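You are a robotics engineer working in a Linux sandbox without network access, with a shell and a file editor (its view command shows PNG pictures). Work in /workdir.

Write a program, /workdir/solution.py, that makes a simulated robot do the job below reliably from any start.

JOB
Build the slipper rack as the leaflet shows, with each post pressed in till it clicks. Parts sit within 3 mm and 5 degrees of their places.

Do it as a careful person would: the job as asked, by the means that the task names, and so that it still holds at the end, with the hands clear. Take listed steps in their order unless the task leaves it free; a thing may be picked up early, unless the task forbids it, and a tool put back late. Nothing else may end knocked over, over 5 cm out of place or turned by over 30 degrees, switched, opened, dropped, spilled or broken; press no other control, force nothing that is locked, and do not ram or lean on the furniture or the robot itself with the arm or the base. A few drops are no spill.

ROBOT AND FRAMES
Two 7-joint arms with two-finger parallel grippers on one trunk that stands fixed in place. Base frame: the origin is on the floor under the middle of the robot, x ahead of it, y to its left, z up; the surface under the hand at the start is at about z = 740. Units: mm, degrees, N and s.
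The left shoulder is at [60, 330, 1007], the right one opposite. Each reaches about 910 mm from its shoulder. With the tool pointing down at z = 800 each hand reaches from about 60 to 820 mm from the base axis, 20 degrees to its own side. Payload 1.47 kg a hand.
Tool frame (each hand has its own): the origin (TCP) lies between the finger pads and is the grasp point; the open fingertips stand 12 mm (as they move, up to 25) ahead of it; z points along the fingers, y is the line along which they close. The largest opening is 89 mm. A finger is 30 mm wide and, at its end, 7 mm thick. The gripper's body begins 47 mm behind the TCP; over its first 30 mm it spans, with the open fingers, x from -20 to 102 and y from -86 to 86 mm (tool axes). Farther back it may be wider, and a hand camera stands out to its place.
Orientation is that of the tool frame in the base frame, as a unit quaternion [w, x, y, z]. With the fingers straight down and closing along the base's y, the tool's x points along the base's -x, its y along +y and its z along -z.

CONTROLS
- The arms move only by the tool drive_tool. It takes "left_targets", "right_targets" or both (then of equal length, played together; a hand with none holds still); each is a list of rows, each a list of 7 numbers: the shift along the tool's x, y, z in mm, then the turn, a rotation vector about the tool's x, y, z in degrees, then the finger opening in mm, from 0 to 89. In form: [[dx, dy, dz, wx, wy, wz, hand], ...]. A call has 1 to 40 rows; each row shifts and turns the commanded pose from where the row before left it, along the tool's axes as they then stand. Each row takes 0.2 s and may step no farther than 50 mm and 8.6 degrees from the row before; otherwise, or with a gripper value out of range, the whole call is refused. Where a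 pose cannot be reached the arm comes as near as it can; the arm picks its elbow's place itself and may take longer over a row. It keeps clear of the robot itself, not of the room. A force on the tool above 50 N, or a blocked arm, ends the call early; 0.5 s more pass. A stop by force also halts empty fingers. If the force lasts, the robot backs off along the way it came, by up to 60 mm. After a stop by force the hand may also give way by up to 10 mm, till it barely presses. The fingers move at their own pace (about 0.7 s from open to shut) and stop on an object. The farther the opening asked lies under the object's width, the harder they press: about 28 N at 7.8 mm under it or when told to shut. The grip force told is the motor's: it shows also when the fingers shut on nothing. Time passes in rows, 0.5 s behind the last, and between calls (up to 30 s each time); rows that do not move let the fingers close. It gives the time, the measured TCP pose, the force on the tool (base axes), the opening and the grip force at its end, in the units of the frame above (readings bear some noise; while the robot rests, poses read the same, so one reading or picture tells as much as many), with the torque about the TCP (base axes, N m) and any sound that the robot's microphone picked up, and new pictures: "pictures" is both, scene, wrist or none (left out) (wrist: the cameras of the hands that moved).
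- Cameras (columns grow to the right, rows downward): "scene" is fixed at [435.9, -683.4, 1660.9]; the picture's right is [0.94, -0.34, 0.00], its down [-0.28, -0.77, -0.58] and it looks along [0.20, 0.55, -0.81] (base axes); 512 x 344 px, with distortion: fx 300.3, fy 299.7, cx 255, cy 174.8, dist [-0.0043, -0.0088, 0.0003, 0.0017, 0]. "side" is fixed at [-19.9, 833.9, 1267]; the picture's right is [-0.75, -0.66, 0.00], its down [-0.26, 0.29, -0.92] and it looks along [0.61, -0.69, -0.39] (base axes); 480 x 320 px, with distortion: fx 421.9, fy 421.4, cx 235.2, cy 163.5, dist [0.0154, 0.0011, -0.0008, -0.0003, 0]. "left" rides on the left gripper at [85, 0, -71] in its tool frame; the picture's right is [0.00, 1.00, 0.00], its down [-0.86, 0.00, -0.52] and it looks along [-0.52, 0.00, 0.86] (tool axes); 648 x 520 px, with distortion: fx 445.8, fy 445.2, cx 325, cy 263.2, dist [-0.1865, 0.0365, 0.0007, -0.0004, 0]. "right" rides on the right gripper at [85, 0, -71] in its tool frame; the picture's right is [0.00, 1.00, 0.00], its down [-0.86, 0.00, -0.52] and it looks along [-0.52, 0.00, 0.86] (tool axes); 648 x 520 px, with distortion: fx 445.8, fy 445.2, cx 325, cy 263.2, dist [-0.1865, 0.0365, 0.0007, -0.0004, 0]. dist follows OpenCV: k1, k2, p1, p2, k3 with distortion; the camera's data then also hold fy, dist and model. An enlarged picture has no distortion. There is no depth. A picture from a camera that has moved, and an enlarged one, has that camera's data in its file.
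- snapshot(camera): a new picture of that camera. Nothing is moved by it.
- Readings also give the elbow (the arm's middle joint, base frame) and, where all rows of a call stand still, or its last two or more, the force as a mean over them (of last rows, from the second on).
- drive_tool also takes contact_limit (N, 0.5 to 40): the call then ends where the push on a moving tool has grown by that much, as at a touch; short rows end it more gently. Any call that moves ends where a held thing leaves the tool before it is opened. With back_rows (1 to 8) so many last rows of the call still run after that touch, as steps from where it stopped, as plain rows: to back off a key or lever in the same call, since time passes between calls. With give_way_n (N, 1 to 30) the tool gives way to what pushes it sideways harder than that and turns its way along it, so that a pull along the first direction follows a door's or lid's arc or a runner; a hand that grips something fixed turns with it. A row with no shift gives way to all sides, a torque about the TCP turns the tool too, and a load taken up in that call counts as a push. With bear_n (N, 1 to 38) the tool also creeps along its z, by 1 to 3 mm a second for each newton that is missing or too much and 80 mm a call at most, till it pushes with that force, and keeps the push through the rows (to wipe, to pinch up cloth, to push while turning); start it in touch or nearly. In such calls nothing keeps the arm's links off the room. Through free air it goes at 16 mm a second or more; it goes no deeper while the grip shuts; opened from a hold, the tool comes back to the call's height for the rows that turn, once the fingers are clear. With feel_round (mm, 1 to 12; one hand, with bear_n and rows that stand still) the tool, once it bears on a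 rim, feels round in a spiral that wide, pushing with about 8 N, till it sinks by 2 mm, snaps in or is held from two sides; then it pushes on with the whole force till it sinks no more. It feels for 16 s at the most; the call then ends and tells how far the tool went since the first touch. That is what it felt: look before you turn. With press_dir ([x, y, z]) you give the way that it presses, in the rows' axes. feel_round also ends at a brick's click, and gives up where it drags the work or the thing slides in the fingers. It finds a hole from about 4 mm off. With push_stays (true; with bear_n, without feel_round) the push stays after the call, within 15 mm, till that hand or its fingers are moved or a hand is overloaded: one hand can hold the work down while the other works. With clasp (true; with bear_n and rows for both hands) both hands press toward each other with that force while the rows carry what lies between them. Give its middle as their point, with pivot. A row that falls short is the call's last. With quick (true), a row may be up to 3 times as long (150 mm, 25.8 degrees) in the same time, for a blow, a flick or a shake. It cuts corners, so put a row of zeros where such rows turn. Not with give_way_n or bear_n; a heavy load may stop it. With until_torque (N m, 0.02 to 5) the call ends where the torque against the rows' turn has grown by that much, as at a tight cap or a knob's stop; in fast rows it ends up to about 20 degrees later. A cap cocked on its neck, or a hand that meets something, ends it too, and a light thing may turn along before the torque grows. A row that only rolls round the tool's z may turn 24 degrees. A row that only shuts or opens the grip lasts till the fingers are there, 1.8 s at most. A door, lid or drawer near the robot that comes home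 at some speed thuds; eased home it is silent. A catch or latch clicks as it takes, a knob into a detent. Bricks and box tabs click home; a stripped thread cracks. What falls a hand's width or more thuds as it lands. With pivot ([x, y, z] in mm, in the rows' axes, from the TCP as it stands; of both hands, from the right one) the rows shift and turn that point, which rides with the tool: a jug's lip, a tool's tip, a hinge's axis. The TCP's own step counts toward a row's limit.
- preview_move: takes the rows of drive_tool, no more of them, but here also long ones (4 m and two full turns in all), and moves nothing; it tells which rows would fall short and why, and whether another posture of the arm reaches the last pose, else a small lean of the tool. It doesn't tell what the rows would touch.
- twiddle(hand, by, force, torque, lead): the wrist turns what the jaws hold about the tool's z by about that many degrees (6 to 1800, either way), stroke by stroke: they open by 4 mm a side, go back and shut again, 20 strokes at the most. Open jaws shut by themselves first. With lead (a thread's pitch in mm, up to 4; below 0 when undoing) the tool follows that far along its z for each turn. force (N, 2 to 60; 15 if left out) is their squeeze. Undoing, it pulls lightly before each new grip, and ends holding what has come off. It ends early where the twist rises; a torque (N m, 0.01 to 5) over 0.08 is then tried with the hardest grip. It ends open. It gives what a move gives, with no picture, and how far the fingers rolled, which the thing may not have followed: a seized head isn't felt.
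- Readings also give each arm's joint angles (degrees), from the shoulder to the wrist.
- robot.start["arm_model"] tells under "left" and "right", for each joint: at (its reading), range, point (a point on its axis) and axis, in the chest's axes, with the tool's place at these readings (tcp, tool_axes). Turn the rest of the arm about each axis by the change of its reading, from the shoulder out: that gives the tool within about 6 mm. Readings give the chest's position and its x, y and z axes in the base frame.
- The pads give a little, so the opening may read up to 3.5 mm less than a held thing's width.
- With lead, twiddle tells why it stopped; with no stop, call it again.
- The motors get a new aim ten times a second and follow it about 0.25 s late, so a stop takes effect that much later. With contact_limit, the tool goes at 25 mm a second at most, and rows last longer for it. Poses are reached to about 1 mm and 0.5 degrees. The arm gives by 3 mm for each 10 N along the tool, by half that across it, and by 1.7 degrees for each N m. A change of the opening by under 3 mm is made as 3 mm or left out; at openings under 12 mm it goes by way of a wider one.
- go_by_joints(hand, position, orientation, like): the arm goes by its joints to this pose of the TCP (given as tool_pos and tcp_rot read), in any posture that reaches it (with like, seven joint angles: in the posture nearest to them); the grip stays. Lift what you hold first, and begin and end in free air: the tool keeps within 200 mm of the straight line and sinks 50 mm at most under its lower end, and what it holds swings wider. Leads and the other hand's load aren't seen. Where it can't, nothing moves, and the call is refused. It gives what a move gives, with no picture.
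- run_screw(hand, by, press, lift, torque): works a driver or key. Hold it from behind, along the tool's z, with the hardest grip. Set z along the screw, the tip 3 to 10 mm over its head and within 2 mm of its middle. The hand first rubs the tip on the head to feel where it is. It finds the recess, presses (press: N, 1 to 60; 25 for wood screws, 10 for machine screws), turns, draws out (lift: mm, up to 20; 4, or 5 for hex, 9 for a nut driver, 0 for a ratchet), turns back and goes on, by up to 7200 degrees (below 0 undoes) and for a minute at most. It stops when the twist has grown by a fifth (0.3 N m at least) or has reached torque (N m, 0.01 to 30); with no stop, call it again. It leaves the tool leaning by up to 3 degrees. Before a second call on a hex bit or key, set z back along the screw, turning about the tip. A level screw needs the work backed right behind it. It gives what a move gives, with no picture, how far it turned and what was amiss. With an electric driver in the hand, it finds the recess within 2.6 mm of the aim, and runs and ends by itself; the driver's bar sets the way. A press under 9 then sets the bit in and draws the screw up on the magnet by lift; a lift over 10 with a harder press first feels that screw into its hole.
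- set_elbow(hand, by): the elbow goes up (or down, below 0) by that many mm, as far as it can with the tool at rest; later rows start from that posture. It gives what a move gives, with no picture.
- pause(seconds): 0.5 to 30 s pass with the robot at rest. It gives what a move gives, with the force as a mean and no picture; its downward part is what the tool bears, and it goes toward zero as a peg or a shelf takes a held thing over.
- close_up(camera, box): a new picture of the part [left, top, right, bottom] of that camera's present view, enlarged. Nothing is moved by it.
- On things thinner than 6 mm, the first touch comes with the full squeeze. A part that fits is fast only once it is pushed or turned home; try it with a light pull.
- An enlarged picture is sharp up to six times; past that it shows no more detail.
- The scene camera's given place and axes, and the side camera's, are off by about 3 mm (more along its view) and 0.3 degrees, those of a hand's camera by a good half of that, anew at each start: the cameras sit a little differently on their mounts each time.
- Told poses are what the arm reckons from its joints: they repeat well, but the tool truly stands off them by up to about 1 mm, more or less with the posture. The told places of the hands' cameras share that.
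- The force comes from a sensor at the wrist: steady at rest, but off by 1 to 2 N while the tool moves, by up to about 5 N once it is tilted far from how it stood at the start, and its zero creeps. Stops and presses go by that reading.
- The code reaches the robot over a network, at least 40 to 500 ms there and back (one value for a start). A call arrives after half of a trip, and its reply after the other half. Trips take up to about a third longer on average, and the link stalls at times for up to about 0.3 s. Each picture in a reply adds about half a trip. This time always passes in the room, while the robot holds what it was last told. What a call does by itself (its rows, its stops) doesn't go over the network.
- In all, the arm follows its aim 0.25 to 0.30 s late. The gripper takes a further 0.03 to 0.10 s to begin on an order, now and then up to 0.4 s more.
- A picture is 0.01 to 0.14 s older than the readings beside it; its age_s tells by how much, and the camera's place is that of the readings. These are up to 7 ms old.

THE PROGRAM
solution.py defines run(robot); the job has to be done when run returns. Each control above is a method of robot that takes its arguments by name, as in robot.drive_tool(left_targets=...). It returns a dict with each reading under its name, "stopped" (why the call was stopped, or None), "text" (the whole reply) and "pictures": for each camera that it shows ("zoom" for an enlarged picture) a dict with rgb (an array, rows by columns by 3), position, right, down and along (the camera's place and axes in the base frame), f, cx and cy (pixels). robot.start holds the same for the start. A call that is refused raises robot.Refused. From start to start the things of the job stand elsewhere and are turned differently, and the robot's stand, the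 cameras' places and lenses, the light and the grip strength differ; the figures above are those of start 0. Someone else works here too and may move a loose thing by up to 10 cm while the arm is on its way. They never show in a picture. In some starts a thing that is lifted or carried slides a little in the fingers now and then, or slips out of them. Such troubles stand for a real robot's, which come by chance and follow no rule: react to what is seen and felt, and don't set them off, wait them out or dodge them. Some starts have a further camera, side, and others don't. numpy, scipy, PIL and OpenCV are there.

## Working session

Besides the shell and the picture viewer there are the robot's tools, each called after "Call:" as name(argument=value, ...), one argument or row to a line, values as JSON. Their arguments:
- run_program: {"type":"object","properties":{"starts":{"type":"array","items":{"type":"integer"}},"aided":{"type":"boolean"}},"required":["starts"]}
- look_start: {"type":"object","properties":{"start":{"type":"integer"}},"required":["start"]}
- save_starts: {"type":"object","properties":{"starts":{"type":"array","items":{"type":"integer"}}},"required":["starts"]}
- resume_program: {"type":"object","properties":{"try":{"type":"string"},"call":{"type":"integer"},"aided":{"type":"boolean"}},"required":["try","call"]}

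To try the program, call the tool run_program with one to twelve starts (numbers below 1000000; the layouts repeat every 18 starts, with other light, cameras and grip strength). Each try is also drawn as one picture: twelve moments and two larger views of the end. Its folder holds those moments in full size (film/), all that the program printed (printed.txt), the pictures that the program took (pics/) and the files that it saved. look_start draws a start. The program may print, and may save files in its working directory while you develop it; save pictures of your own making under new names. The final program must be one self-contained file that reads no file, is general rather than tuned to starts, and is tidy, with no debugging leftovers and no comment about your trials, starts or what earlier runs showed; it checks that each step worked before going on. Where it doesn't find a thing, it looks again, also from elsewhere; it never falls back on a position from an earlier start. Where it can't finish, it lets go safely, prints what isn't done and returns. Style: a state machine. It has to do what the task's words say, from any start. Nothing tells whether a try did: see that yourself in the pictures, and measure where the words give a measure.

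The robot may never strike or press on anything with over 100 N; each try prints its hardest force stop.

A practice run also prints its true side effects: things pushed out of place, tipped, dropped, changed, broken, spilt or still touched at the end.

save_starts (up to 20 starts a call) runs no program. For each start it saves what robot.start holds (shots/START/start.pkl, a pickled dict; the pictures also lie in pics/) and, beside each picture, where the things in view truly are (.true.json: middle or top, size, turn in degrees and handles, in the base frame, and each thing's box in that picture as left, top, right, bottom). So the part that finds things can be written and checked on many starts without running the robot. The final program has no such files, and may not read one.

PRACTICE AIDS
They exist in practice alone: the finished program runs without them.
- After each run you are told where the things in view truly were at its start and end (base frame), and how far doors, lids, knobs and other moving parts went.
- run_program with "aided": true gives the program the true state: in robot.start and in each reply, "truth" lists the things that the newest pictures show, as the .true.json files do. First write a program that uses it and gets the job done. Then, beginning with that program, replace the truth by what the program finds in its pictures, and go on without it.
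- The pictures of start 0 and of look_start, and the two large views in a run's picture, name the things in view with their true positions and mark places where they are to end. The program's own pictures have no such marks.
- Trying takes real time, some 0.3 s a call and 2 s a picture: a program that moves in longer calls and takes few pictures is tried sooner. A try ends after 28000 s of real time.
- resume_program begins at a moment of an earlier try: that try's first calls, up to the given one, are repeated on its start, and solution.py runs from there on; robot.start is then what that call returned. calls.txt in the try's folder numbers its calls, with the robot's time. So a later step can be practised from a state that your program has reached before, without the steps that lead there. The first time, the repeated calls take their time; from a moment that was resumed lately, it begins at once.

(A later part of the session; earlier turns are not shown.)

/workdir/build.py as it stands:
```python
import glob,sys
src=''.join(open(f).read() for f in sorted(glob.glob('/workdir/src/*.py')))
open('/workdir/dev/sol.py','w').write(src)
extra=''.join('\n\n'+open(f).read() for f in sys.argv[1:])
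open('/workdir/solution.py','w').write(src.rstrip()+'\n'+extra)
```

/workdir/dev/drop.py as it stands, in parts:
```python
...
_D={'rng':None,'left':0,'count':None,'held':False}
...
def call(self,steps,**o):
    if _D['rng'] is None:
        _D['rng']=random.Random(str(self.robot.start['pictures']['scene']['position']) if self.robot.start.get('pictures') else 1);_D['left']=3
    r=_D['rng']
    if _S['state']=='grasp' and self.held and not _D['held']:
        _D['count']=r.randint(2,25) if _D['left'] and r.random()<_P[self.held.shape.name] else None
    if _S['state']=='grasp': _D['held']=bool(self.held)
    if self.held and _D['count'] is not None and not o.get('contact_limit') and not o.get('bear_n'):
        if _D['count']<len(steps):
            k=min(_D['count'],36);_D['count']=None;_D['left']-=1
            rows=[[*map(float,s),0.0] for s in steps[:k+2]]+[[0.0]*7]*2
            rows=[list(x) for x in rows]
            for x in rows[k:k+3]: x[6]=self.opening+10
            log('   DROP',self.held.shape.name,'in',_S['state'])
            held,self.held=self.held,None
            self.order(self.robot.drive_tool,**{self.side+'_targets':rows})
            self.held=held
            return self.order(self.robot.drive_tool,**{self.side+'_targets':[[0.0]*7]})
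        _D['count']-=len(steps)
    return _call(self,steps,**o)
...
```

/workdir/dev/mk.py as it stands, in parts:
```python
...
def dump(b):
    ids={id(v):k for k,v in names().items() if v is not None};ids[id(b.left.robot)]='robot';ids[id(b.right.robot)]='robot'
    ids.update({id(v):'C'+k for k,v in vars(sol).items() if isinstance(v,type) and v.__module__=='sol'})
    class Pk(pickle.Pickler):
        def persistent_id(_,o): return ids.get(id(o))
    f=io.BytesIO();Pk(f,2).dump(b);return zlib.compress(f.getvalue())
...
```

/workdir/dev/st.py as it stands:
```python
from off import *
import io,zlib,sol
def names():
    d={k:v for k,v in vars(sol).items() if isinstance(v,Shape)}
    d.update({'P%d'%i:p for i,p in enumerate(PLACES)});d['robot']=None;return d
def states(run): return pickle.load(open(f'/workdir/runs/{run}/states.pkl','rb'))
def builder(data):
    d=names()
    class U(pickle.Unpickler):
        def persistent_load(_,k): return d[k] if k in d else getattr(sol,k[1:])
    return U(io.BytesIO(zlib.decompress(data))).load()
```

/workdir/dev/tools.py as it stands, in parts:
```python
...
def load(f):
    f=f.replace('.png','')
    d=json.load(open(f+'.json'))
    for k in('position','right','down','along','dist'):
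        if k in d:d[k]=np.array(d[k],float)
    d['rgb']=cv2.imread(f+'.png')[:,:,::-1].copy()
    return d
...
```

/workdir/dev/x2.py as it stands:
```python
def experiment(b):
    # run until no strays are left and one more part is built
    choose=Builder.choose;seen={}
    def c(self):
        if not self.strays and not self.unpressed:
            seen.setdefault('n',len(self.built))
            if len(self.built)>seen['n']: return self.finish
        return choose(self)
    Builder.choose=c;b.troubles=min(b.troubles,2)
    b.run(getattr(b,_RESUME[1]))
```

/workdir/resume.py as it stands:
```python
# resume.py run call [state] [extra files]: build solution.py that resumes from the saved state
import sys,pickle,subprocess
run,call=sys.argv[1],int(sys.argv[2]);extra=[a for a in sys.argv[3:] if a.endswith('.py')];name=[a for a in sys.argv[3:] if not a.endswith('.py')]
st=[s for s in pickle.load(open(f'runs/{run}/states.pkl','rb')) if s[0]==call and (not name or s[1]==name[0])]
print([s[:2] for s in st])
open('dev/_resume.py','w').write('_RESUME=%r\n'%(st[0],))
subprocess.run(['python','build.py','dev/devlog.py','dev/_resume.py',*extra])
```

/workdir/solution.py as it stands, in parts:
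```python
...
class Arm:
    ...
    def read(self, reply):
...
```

```bash
cd /workdir && sed -n 1,400p runs/046_start150/log.txt | awk '/> tidy/{f=1} f' | cut -c1-200 | head -60
```

```text
> tidy t 1171.6 call 502
    #503 l n11 [637.9 528.1 909.3] h16.9 l31.1 F [ 0.7 -0.5 -1.4] w 88.8 J -5 16 -13 121 15 13 -13 
    #504 l n2 [637.9 528.1 909.3] h17.0 l31.1 F [ 0.7 -0.6 -1.3] w 88.8 J -5 16 -13 121 15 13 -13 
    #505 l n7 [536.3 462.  909.6] h17.6 l31.2 F [ 0.9 -0.4 -1.1] w 88.8 J 2 -5 -19 146 -12 8 12 
    #506 l n2 [536.5 462.2 909.5] h17.6 l31.2 F [ 1.  -0.5 -1. ] w 88.8 J 2 -5 -19 146 -12 8 11 
   fit v[5, 6] post steel+black [ 2.  -0.9  3.8  0.  -2.5 -0.7 -0.2] share 0.59 n 135 [621.7 508.2 753.3] h122.3 l2.5
   fit v[5, 6] post steel+black [ 1.9 -1.3  4.5  0.   0.5 -0.7  0.5] share 0.37 n 85 [622.  508.3 754. ] h122.3 l0.5
   stray post mid [621.7 508.2 749.8] axis [-5.3  8.4  0.4] roll 0 notch 0.03
> grasp t 1184.2 call 506
    #507 l n17 [610.3 526.  818.1] h-57.5 l0.2 F [ 1.  -0.3  0. ] w 32.1 J -8 32 -14 99 9 50 -83 
    #508 l n13 [611.2 525.2 767.6] h-58.0 l0.1 F [ 0.5  0.  -0.5] w 32.1 J -8 38 -14 100 12 44 -85 
    #509 l n1 [611.3 525.2 767.7] h-58.0 l0.1 F [ 0.8  0.1 -0.5] w 18.3 J -8 38 -14 100 12 44 -85 
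    #510 l n8 [611.5 524.4 808. ] h-58.0 l0.1 F [ 0.8  0.2 -1. ] w 18.3 J -7 34 -14 99 10 49 -84 
> turn_over t 1198.0 call 510
    #511 l n30 [ 450.6   -0.  1099.9] h-89.9 l46.5 F [ 1.6 -0.3 -0.4] w 18.3 J 15 -10 9 119 52 61 -88 
    #512 r n24 [ 449.1 -106.6 1177.4] h90.2 l45.9 F [ 0.9  0.1 -0.1] w 48.3 J -19 -18 22 111 53 86 -93 
    #513 r n2 [ 450.2 -106.7 1179. ] h90.3 l46.4 F [ 0.4  0.2 -0.4] w 48.3 J -19 -18 22 111 53 86 -93 
    #514 r n16 [ 449.9  -62.9 1136.7] h89.8 l46.4 F [ 0.6 -0.1 -0.2] w 48.0 J -19 -18 29 117 56 77 -93 
    #515 r n1 [ 450.   -62.7 1137. ] h89.6 l46.5 F [ 1.4 -0.3 -0.2] w 18.3 J -19 -17 29 116 56 78 -93 
    #516 l n1 [ 450.6    0.2 1100.3] h-90.0 l46.0 F [ 1.  -0.3  0.1] w 48.3 J 15 -10 9 119 51 61 -87 
    #517 l n6 [ 450.3   55.  1152.3] h-90.0 l46.0 F [ 1.2 -0.5  0. ] w 48.3 J 12 -14 4 114 48 72 -86 
    #518 l n16 [ 449.4   74.6 1100.2] h-0.0 l89.6 F [ 1.6 -0.5 -0.3] w 48.3 J 9 -7 -7 136 91 88 -39 
    #519 r n8 [ 449.7  -83.6 1100.2] h89.9 l89.6 F [ 0.7  0.2 -0.2] w 18.3 J -17 -8 16 136 91 92 -129 
    #520 l n19 [ 449.5    0.3 1099.9] h-0.3 l89.9 F [ 1.5  0.1 -0.3] w 48.3 J 15 -5 -1 134 99 79 -40 
    #521 l n1 [ 449.7    0.7 1100. ] h0.1 l89.9 F [ 2.   0.2 -0.3] w 18.9 J 15 -5 -1 134 99 79 -40 
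    #522 r n1 [ 449.7  -83.9 1100.2] h-38.2 l90.0 F [ 0.8  0.3 -0.2] w 47.7 J -17 -7 16 136 91 92 -129 
    #523 r n6 [ 449.7 -158.8 1100.4] h-38.5 l90.0 F [ 0.7  0.6 -0.3] w 47.7 J -22 -6 9 134 82 101 -130 
    #524 r n25 [ 481.6 -539.9 1060.8] h-24.6 l0.0 F [ 0.2  0.1 -0.3] w 47.7 J -30 -2 4 103 0 78 -2 
    #525 r n2 [ 480.5 -540.9 1060.2] h-25.1 l0.0 F [ 0.3 -0.1  0. ] w 47.7 J -30 -2 4 104 0 78 -2 
> align t 1241.5 call 525
    #526 l n20 [410.7 187.5 998.7] h-34.8 l0.2 F [ 0.6 -0.3 -0.3] w 18.9 J 7 -19 14 130 5 69 -17 
    #527 l n2 [410.8 187.5 998.8] h-34.8 l0.2 F [ 0.6 -0.3 -0.3] w 18.9 J 7 -19 14 130 5 69 -17 
   fit v[7] post cap+bright [ 0.3 -0.8 -0.2  0.   0.3 -0.  -0.3] share 0.72 n 34 [411.6 187.3 998.5] h-34.7 l0.1
   fit v[7] base black+teal+pink+cap [-2.6  4.2  0.   0.   0.   0.2  0.4] share 0.09 n 24 [387.4 156.9 866. ] h90.7 l0.0
> recover t 1247.3 call 527 the rack is not where it was
> withdraw t 1247.3 call 527
    #528 l n5 [ 410.8  187.3 1058.4] h-34.8 l0.2 F [ 0.8 -0.3 -0.5] w 18.9 J 7 -20 13 121 4 79 -17 
> put_back t 1250.1 call 528
> set_down t 1250.1 call 528
    #529 l n17 [720.1 218.9 896.8] h-15.3 l0.4 F [ 0.6 -0.4 -0.6] w 18.9 J 5 46 8 62 -6 73 -3 
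    #530 l n12 [721.1 220.7 850.9] h-14.7 l0.4 F [ 0.4 -0.4 -0.3] w 18.9 J 5 48 7 66 -6 67 -2 
    #531 l n8 [721.2 219.9 843.5] h-15.2 l0.6 F [ 0.4 -0.1  0. ] w 18.9 J 5 48 7 66 -6 66 -2 ['stopped in row 8 (left hand): the force on']
    #532 l n1 [721.2 220.  843.4] h-15.2 l0.4 F [ 0.3 -0.5 -0.1] w 31.5 J 5 48 7 66 -6 66 -3 
    #533 l n4 [721.4 219.2 888.5] h-15.1 l0.2 F [ 0.5 -0.2 -0.8] w 31.5 J 5 46 8 63 -6 72 -3 
> survey t 1262.2 call 533
    #534 l n20 [ 479.4  540.4 1060.1] h25.0 l0.3 F [ 0.5 -0.8 -0.5] w 31.5 J -17 -2 -9 104 -1 78 -1 
    #535 r n11 [ 573.3 -419.9 1155.4] h-0.3 l31.0 F [0. 0. 0.] w 88.8 J -22 -14 8 112 11 52 -17 
    #536 r n2 [ 573.2 -420.  1155.6] h-0.3 l31.0 F [ 0.4  0.  -0.1] w 88.8 J -22 -14 8 112 11 52 -17 
    #537 r n12 [ 573.1 -140.9 1153.4] h0.2 l31.3 F [0.5 0.  0. ] w 88.8 J -14 -10 35 107 -7 52 25 
    #538 r n2 [ 573.3 -140.2 1155.5] h0.2 l30.9 F [ 0.3  0.3 -0.1] w 88.8 J -14 -10 35 106 -7 53 25 
    #539 r n2 [ 573.3 -140.3 1155.6] h0.2 l30.9 F [ 0.1  0.1 -0.2] w 88.8 J -14 -10 35 106 -7 53 25 
    #540 r n19 [ 479.1 -540.1 1060.6] h-25.1 l0.2 F [ 0.5 -0.1  0. ] w 88.8 J -32 -2 5 104 0 78 -2 
    #541 l n17 [ 543.8  169.7 1156.4] h-0.1 l31.0 F [ 0.9 -0.7 -1.1] w 88.8 J 0 -16 19 113 -6 53 22 
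    #542 l n2 [ 543.7  169.5 1156.4] h-0.1 l31.0 F [ 0.9 -0.7 -1.3] w 88.8 J 0 -16 19 113 -6 53 22 
    #543 l n15 [ 532.9  531.6 1154. ] h-0.1 l31.0 F [ 1.  -0.4 -1.3] w 88.8 J -6 -14 -20 111 10 55 -30 
    #544 l n2 [ 534.3  529.3 1154.9] h-0.1 l31.0 F [ 0.7  0.  -1.4] w 88.8 J -6 -14 -20 111 10 55 -30 
    #545 l n2 [ 534.2  529.4 1155. ] h-0.1 l31.0 F [ 0.7  0.  -1.2] w 88.8 J -6 -14 -20 111 10 55 -30 
    #546 l n12 [ 763.2  421.  1095.7] h-0.1 l31.0 F [ 1.1 -0.4 -1.3] w 88.8 J 1 25 -12 76 13 50 -15 
    #547 l n2 [ 763.2  421.4 1096.2] h-0.1 l31.0 F [ 0.9 -0.3 -1.2] w 88.8 J 1 25 -12 76 13 50 -15 
   fit v[10] base black [ 6.8  4.9  0.   0.   0.   1.2 -0.3] share 0.41 n 55 [282.9  83.4 740. ] h178.2 l0.0
```

View /workdir/runs/046_start150/film.png

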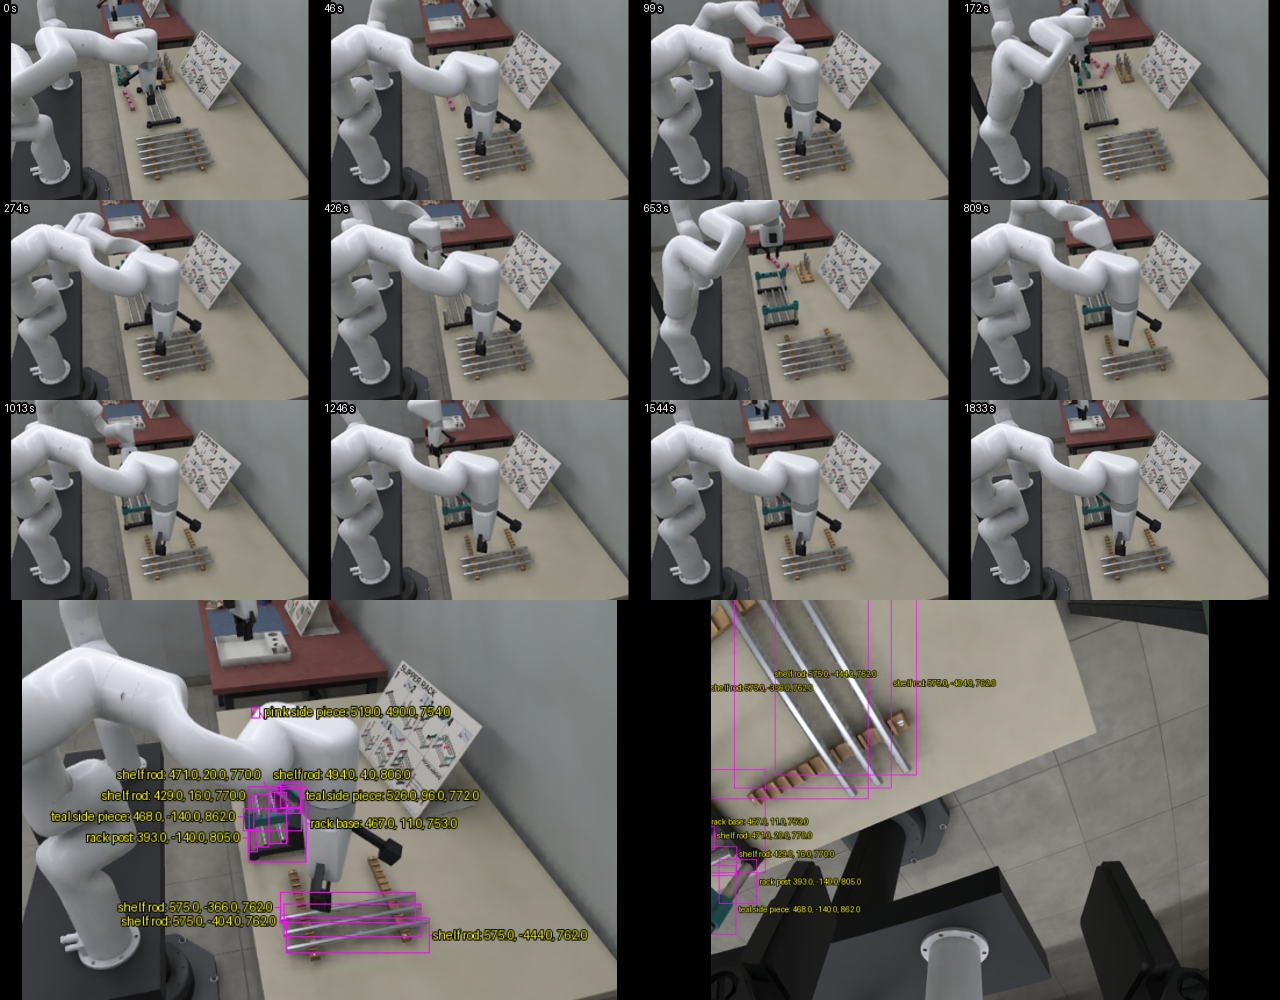

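```bash
cd /workdir && head -30 runs/046_start150/log.txt | cut -c1-150; for s in 150 151 159; do ls runs/044_start$s/pics | tail -1; tail -1 runs/044_start$s/calls.txt; done; ls runs/044_start150/pics/*.png | sed 's#.*/##; s/.png//' | awk -F_ '$1>440 && $1<530' | tr '\n' ' '; awk 'NR>=425 && NR<=490{printf "%s:%s ", $1,$2}' runs/044_start150/calls.txt; grep -n go_by runs/044_start150/calls.txt | head -20
```

```text
> survey t 0 call 488
    #489 l n24 [ 479.5  539.3 1060. ] h24.7 l0.4 F [ 1.  -0.3 -0.7] w 88.8 J 36 -5 -61 104 -4 78 2 
    #490 l n0 [ 479.9  539.7 1059.7] h25.1 l0.4 F [ 0.4 -0.3 -0.1] w 88.8 J -19 -2 -7 104 0 78 -1 
    #491 r n12 [ 504.3 -329.5 1155.7] h-0.1 l30.7 F [ 0.4 -0.4 -0.4] w 88.8 J -23 -31 18 125 14 55 -11 
    #492 r n2 [ 504.4 -329.7 1155.7] h-0.1 l30.6 F [ 0.5 -0.2 -0.2] w 88.8 J -23 -30 18 125 14 55 -11 
    #493 r n12 [ 503.1  -50.7 1154.9] h-0.2 l31.2 F [ 0.6 -0.2  0. ] w 88.8 J -30 -22 58 108 5 57 28 
    #494 r n2 [ 503.1  -50.7 1154.9] h-0.2 l31.2 F [ 0.4 -0.2  0. ] w 88.8 J -30 -22 58 108 5 57 28 
    #495 r n21 [ 481.2 -540.1 1060.5] h-25.0 l0.1 F [0.7 0.2 0. ] w 88.8 J -39 -2 12 103 0 78 -2 
    #496 l n14 [ 473.7  260.3 1155.6] h-0.2 l31.0 F [ 0.8 -0.2 -1.4] w 88.8 J -11 -35 17 128 8 56 2 
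    #497 l n2 [ 473.8  260.2 1155.6] h-0.2 l30.9 F [ 0.8 -0.1 -1.5] w 88.8 J -11 -35 17 128 8 56 2 
    #498 l n15 [ 462.5  620.4 1156.7] h0.1 l31.0 F [ 0.9 -0.7 -1.5] w 88.8 J -15 -16 -25 110 15 61 -45 
    #499 l n2 [ 463.7  620.2 1155.5] h0.1 l30.9 F [ 0.9 -0.5 -1.2] w 88.8 J -15 -15 -25 110 15 60 -45 
    #500 l n2 [ 463.7  620.3 1155.6] h0.1 l31.0 F [ 1.  -0.3 -1.3] w 88.8 J -15 -16 -25 110 15 60 -45 
    #501 l n12 [ 693.4  509.1 1095.9] h-0.1 l31.0 F [ 1.1 -0.5 -1.2] w 88.8 J -6 14 -14 90 17 48 -27 
    #502 l n2 [ 693.5  510.  1095.8] h-0.1 l31.0 F [ 0.9 -0.6 -1.3] w 88.8 J -6 14 -14 90 17 48 -27 
   fit v[1] base black [-1.1  1.5  0.   0.   0.   0.5 -0.2] share 0.65 n 137 [468.5  10.9 740. ] h90.5 l0.0
   fit v[1] base black+teal+pink+cap [-0.7 -0.2  0.   0.   0.  -0.  -0. ] share 0.55 n 298 [467.8  10.2 740. ] h90.5 l0.0
   fit v[2] pink pink [ 1.5 -0.2  0.   0.   0.  -1.4  0. ] share 0.98 n 284 [576.8 357.3 740. ] h64.6 l0.0
   fit v[3] pink pink [-1.4  0.2  0.   0.   0.  -1.4 -0.1] share 0.98 n 253 [520.3 488.6 740. ] h109.6 l0.0
   presence p0.00 p0.00 p0.00 p0.05 p0.00 p0.00 p0.00 p0.00 r1.00 r1.00 r1.00 r0.00 r0.00 r0.00 p0.00 p0.68 p0.32 p0.56
> tidy t 1171.6 call 502
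    #503 l n11 [637.9 528.1 909.3] h16.9 l31.1 F [ 0.7 -0.5 -1.4] w 88.8 J -5 16 -13 121 15 13 -13 
    #504 l n2 [637.9 528.1 909.3] h17.0 l31.1 F [ 0.7 -0.6 -1.3] w 88.8 J -5 16 -13 121 15 13 -13 
    #505 l n7 [536.3 462.  909.6] h17.6 l31.2 F [ 0.9 -0.4 -1.1] w 88.8 J 2 -5 -19 146 -12 8 12 
    #506 l n2 [536.5 462.2 909.5] h17.6 l31.2 F [ 1.  -0.5 -1. ] w 88.8 J 2 -5 -19 146 -12 8 11 
   fit v[5, 6] post steel+black [ 2.  -0.9  3.8  0.  -2.5 -0.7 -0.2] share 0.59 n 135 [621.7 508.2 753.3] h122.3 l2.5
   fit v[5, 6] post steel+black [ 1.9 -1.3  4.5  0.   0.5 -0.7  0.5] share 0.37 n 85 [622.  508.3 754. ] h122.3 l0.5
   stray post mid [621.7 508.2 749.8] axis [-5.3  8.4  0.4] roll 0 notch 0.03
> grasp t 1184.2 call 506
    #507 l n17 [610.3 526.  818.1] h-57.5 l0.2 F [ 1.  -0.3  0. ] w 32.1 J -8 32 -14 99 9 50 -83 
751_left.png
689 1645.8 s go_by_joints
580_left.png
523 1360.9 s go_by_joints
931_left.png
862 2282.9 s drive_tool
442_left 444_left 450_left 464_left 468_left 477_right 479_right 484_left 486_left 488_left 492_left 494_left 510_right 513_right 518_left 521_left 523_left 527_right 529_right 425:943.3 426:948.3 427:950.2 428:953.6 429:954.7 430:958.5 431:959.5 432:962.6 433:963.7 434:971.2 435:972.2 436:973.3 437:974.3 438:976.5 439:977.5 440:1013.4 441:1016.7 442:1017.8 443:1019.7 444:1021.9 445:1031.0 446:1034.0 447:1036.3 448:1037.4 449:1038.8 450:1044.5 451:1045.6 452:1047.9 453:1050.8 454:1051.8 455:1055.0 456:1056.0 457:1057.1 458:1061.7 459:1062.7 460:1066.8 461:1067.8 462:1071.6 463:1072.7 464:1073.7 465:1076.9 466:1077.9 467:1083.5 468:1084.6 469:1087.7 470:1088.8 471:1091.9 472:1093.0 473:1098.1 474:1099.2 475:1102.7 476:1103.8 477:1107.5 478:1108.6 479:1109.6 480:1112.8 481:1113.8 482:1114.9 483:1122.1 484:1123.2 485:1125.4 486:1126.5 487:1132.8 488:1136.1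 489:1137.2 490:1139.0 3:3 15.5 s go_by_joints
74:74 189.0 s go_by_joints
197:197 448.8 s go_by_joints
268:268 599.5 s go_by_joints
427:427 950.2 s go_by_joints
452:452 1047.9 s go_by_joints
528:528 1243.0 s go_by_joints
594:594 1401.6 s go_by_joints
643:643 1529.6 s go_by_joints
689:689 1645.8 s go_by_joints
```

```bash
cd /workdir && python - <<'EOF'
import pickle
for run,n in (('044_start150',439),):
    s=pickle.load(open(f'runs/{run}/states.pkl','rb'));pickle.dump([(n,*s[0][1:])],open(f'runs/{run}/states.pkl','wb'))
EOF
python resume.py 044_start150 439 survey dev/x2.py; awk 'NR>=480 && NR<=530{printf "%s:%s%s ", $1,$2,($4=="go_by_joints"?"J":"")}' runs/044_start159/calls.txt
```

```text
[(439, 'survey')]
480:1182.6 481:1188.8 482:1193.8 483:1196.9 484:1198.5 485:1204.5 486:1207.8 487:1208.9 488:1212.2 489:1213.4 490:1218.6 491:1222.2 492:1223.3 493:1227.2 494:1228.5 495:1229.7 496:1233.2 497:1234.3 498:1235.5 499:1246.3 500:1247.5 501:1248.7 502:1250.8 503:1252.0 504:1260.7 505:1267.3 506:1268.5 507:1273.4 508:1276.6 509:1278.2 510:1284.0 511:1286.9 512:1288.1 513:1291.4 514:1292.6 515:1296.7 516:1301.5 517:1302.7 518:1306.6 519:1307.7 520:1308.9 521:1312.2 522:1313.4 523:1314.6 524:1324.0 525:1325.2 526:1327.7 527:1328.9 528:1330.1 529:1338.8 530:1339.9 
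```

Call:
resume_program(
  try="044_start150",
  call=439,
)

```text
start 150: the program ran to its end; ended at 1241 s after 96 calls; force stops 0; side effects: none; picture: runs/047_start150/film.png
truly, at the start (base frame, mm): rack base middle [580.0, -3.0, 753.0], turned -90.0 degrees; teal side piece middle [405.0, 317.0, 761.0], turned 179.0 degrees; teal side piece middle [458.0, 382.0, 761.0], turned 6.0 degrees; shelf rod middle [575.0, -246.0, 762.0], turned 90.0 degrees; shelf rod middle [575.0, -284.0, 762.0], turned 90.0 degrees; shelf rod middle [575.0, -326.0, 762.0], turned 90.0 degrees; pink side piece middle [576.0, 357.0, 754.0], turned 154.0 degrees; pink side piece middle [432.0, 70.0, 754.0], turned -172.0 degrees; shelf rod middle [575.0, -366.0, 762.0], turned 90.0 degrees; shelf rod middle [575.0, -404.0, 762.0], turned 90.0 degrees; shelf rod middle [575.0, -444.0, 762.0], turned 90.0 degrees; rack post middle [670.0, 370.0, 799.0], turned -90.0 degrees; rack post middle [670.0, 320.0, 799.0], turned -90.0 degrees; rack post middle [670.0, 270.0, 799.0], turned -90.0 degrees; rack post middle [670.0, 220.0, 799.0], turned -90.0 degrees; rack post middle [720.0, 370.0, 799.0], turned -90.0 degrees
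truly, at the end (base frame, mm): rack base middle [467.0, 11.0, 753.0], turned -90.0 degrees; teal side piece middle [468.0, -140.0, 862.0], turned 90.0 degrees; teal side piece middle [467.0, 160.0, 862.0], turned -90.0 degrees; shelf rod middle [509.0, 10.0, 865.0], turned -180.0 degrees; shelf rod middle [467.0, 11.0, 865.0], turned -180.0 degrees; shelf rod middle [425.0, 10.0, 865.0], turned -180.0 degrees; pink side piece middle [469.0, -140.0, 972.0], turned 90.0 degrees; pink side piece middle [519.0, 490.0, 754.0], turned -161.0 degrees; shelf rod middle [575.0, -366.0, 762.0], turned 90.0 degrees; shelf rod middle [575.0, -404.0, 762.0], turned 90.0 degrees; shelf rod middle [575.0, -444.0, 762.0], turned 90.0 degrees; rack post middle [393.0, -140.0, 805.0], turned 171.0 degrees; rack post middle [542.0, 161.0, 805.0], turned -69.0 degrees; rack post middle [543.0, -139.0, 922.0], turned -129.0 degrees; rack post middle [543.0, -139.0, 805.0], turned -90.0 degrees; rack post middle [392.0, 160.0, 922.0], turned -6.0 degrees
Not done: 3 x rod not in place, 1 x pink not in place.
```

```bash
cd /workdir && grep -v '#' runs/047_start150/log.txt | grep '^>' | cut -c1-90 | head -16 | tr '\n' ';'; cd dev && python mk.py 044_start159 546 12 | tail -1; cd .. && python - <<'EOF'
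import pickle
for run,n in (('044_start159',498),):
    s=pickle.load(open(f'runs/{run}/states.pkl','rb'));pickle.dump([(n,*s[0][1:])],open(f'runs/{run}/states.pkl','wb'))
EOF
python resume.py 044_start159 498 survey dev/x2.py
```

```text
> survey t 0 call 439;> tidy t 1010.8 call 453;> grasp t 1026.8 call 458;> set_down t 1075.7 call 468;> tidy t 1087.1 call 473;> grasp t 1095.6 call 477;> turn_over t 1111.0 call 481;> align t 1156.9 call 496;> insert t 1162.7 call 498;> press t 1173.0 call 503;> choose t 1184.0 call 509;> find_rack t 1184.0 call 509;> locate t 1188.0 call 511 pink [576.6 357.7 740. ] -> [-150.    0.  218.];> grasp t 1195.1 call 513;> align t 1203.6 call 517;> insert t 1211.5 call 520;[('post', array([ 719.8, -148.8,  749.5]))]
[(498, 'survey')]
```

Call:
resume_program(
  try="044_start159",
  call=498,
)

```text
start 159: the program ran to its end; ended at 1576 s after 125 calls; force stops 0; side effects: none; picture: runs/048_start159/film.png
truly, at the start (base frame, mm): rack base middle [644.0, 40.0, 753.0], turned 38.0 degrees; teal side piece middle [469.0, 378.0, 761.0], turned 170.0 degrees; teal side piece middle [540.0, 328.0, 761.0], turned -1.0 degrees; shelf rod middle [625.0, -196.0, 762.0], turned 90.0 degrees; shelf rod middle [625.0, -234.0, 762.0], turned 90.0 degrees; shelf rod middle [625.0, -276.0, 762.0], turned 90.0 degrees; pink side piece middle [617.0, 355.0, 754.0], turned -14.0 degrees; pink side piece middle [837.0, 528.0, 754.0], turned 99.0 degrees; shelf rod middle [625.0, -316.0, 762.0], turned 90.0 degrees; shelf rod middle [625.0, -354.0, 762.0], turned 90.0 degrees; shelf rod middle [625.0, -394.0, 762.0], turned 90.0 degrees; rack post middle [720.0, 420.0, 799.0], turned -90.0 degrees; rack post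 middle [720.0, 370.0, 799.0], turned -90.0 degrees; rack post middle [720.0, 320.0, 799.0], turned -90.0 degrees; rack post middle [720.0, 270.0, 799.0], turned -90.0 degrees; rack post middle [770.0, 420.0, 799.0], turned -90.0 degrees
truly, at the end (base frame, mm): rack base middle [515.0, 51.0, 753.0], turned -90.0 degrees; teal side piece middle [514.0, 201.0, 862.0], turned -90.0 degrees; teal side piece middle [516.0, -100.0, 862.0], turned 90.0 degrees; shelf rod middle [557.0, 50.0, 865.0], turned -180.0 degrees; shelf rod middle [515.0, 50.0, 865.0], turned -180.0 degrees; shelf rod middle [473.0, 50.0, 865.0], turned -180.0 degrees; pink side piece middle [516.0, -100.0, 972.0], turned 90.0 degrees; pink side piece middle [837.0, 528.0, 754.0], turned 99.0 degrees; shelf rod middle [625.0, -316.0, 762.0], turned 90.0 degrees; shelf rod middle [625.0, -354.0, 762.0], turned 90.0 degrees; shelf rod middle [625.0, -394.0, 762.0], turned 90.0 degrees; rack post middle [589.0, 201.0, 805.0], turned -109.0 degrees; rack post middle [439.0, 200.0, 922.0], turned -121.0 degrees; rack post middle [591.0, -99.0, 805.0], turned -169.0 degrees; rack post middle [441.0, -100.0, 805.0], turned -120.0 degrees; rack post middle [589.0, 201.0, 922.0], turned -110.0 degrees
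Trouble: the pink slipped out of the fingers.
Not done: 3 x rod not in place, 1 x pink not in place.
```

```bash
cd /workdir && grep '^>' runs/048_start159/log.txt | awk '{printf "%s ", $2}'; echo; rm -rf src_048 && cp -r src src_048; cat dev/ev.sh; cat dev/slips.py; for f in runs/0{35,38,39,42,44}_start*/printed.txt; do n=$(grep -c slipped $f); [ $n -gt 0 ] && echo -n "$(echo $f | sed 's#.*start##; s#/.*##'):$(grep slipped $f | awk '{printf "%s,", $3}') "; done
```

```text
survey tidy grasp set_down tidy grasp turn_over align insert press choose find_rack locate grasp recover withdraw survey tidy choose find_rack locate grasp align insert press finish report 
# ev.sh run : events of a run
grep -E 'DROP|recover|stray|eye raised|> (tidy|turn_over|put_back|give_up|report)|Trace|Error' runs/$1/log.txt | cut -c1-150
import glob,re,sys
for d in sorted(glob.glob('runs/*_start*')):
    try: L=open(d+'/log.txt').read().split('\n')
    except: continue
    if d[5:8]<(sys.argv[1] if len(sys.argv)>1 else '013'): continue
    n=0;ev=[];forced=False;tg=0
    for i,l in enumerate(L):
        if l.startswith('> grasp'): n+=1;forced=False
        m=re.match(r'> (\w+) t ([\d.]+)',l)
        if 'DROP' in l: forced=True
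        if l.startswith('> recover') and 'slipped' in l:
            ev.append('%s%s#%d@%s'%('F:' if forced else '',l.split()[7],n,m[2]))
    if n: print(d[5:],n,*ev,end=' | ')
102:base, 103:teal,post,rod, 106:pink, 120:post, 121:teal, 130:post, 133:pink, 142:post, 144:rod, 146:teal, 150:post, 151:base,base,post, 153:pink,teal,teal, 154:teal,teal,teal, 156:base, 159:post,post, 
```

```bash
cd /workdir && sed -i "s/^_P=.*/_P={'pink':0.12,'teal':0.12,'rod':0.04,'post':0.33,'base':0.0}/; s/r.randint(2,25)/r.randint(6,42)/" dev/drop.py && python - <<'EOF'
s=open('/workdir/dev/drop.py').read()
s=s.replace("    if _S['state']=='grasp': _D['held']=bool(self.held)\n","    if _S['state']=='grasp': _D['held']=bool(self.held)\n    if not self.held and _S['state'] in('press','tidy','survey','locate'): _D['count']=None\n")
open('/workdir/dev/drop.py','w').write(s)
EOF
python build.py dev/devlog.py dev/drop.py && python -c "import ast;ast.parse(open('solution.py').read())"
```

```text
(no output)
```

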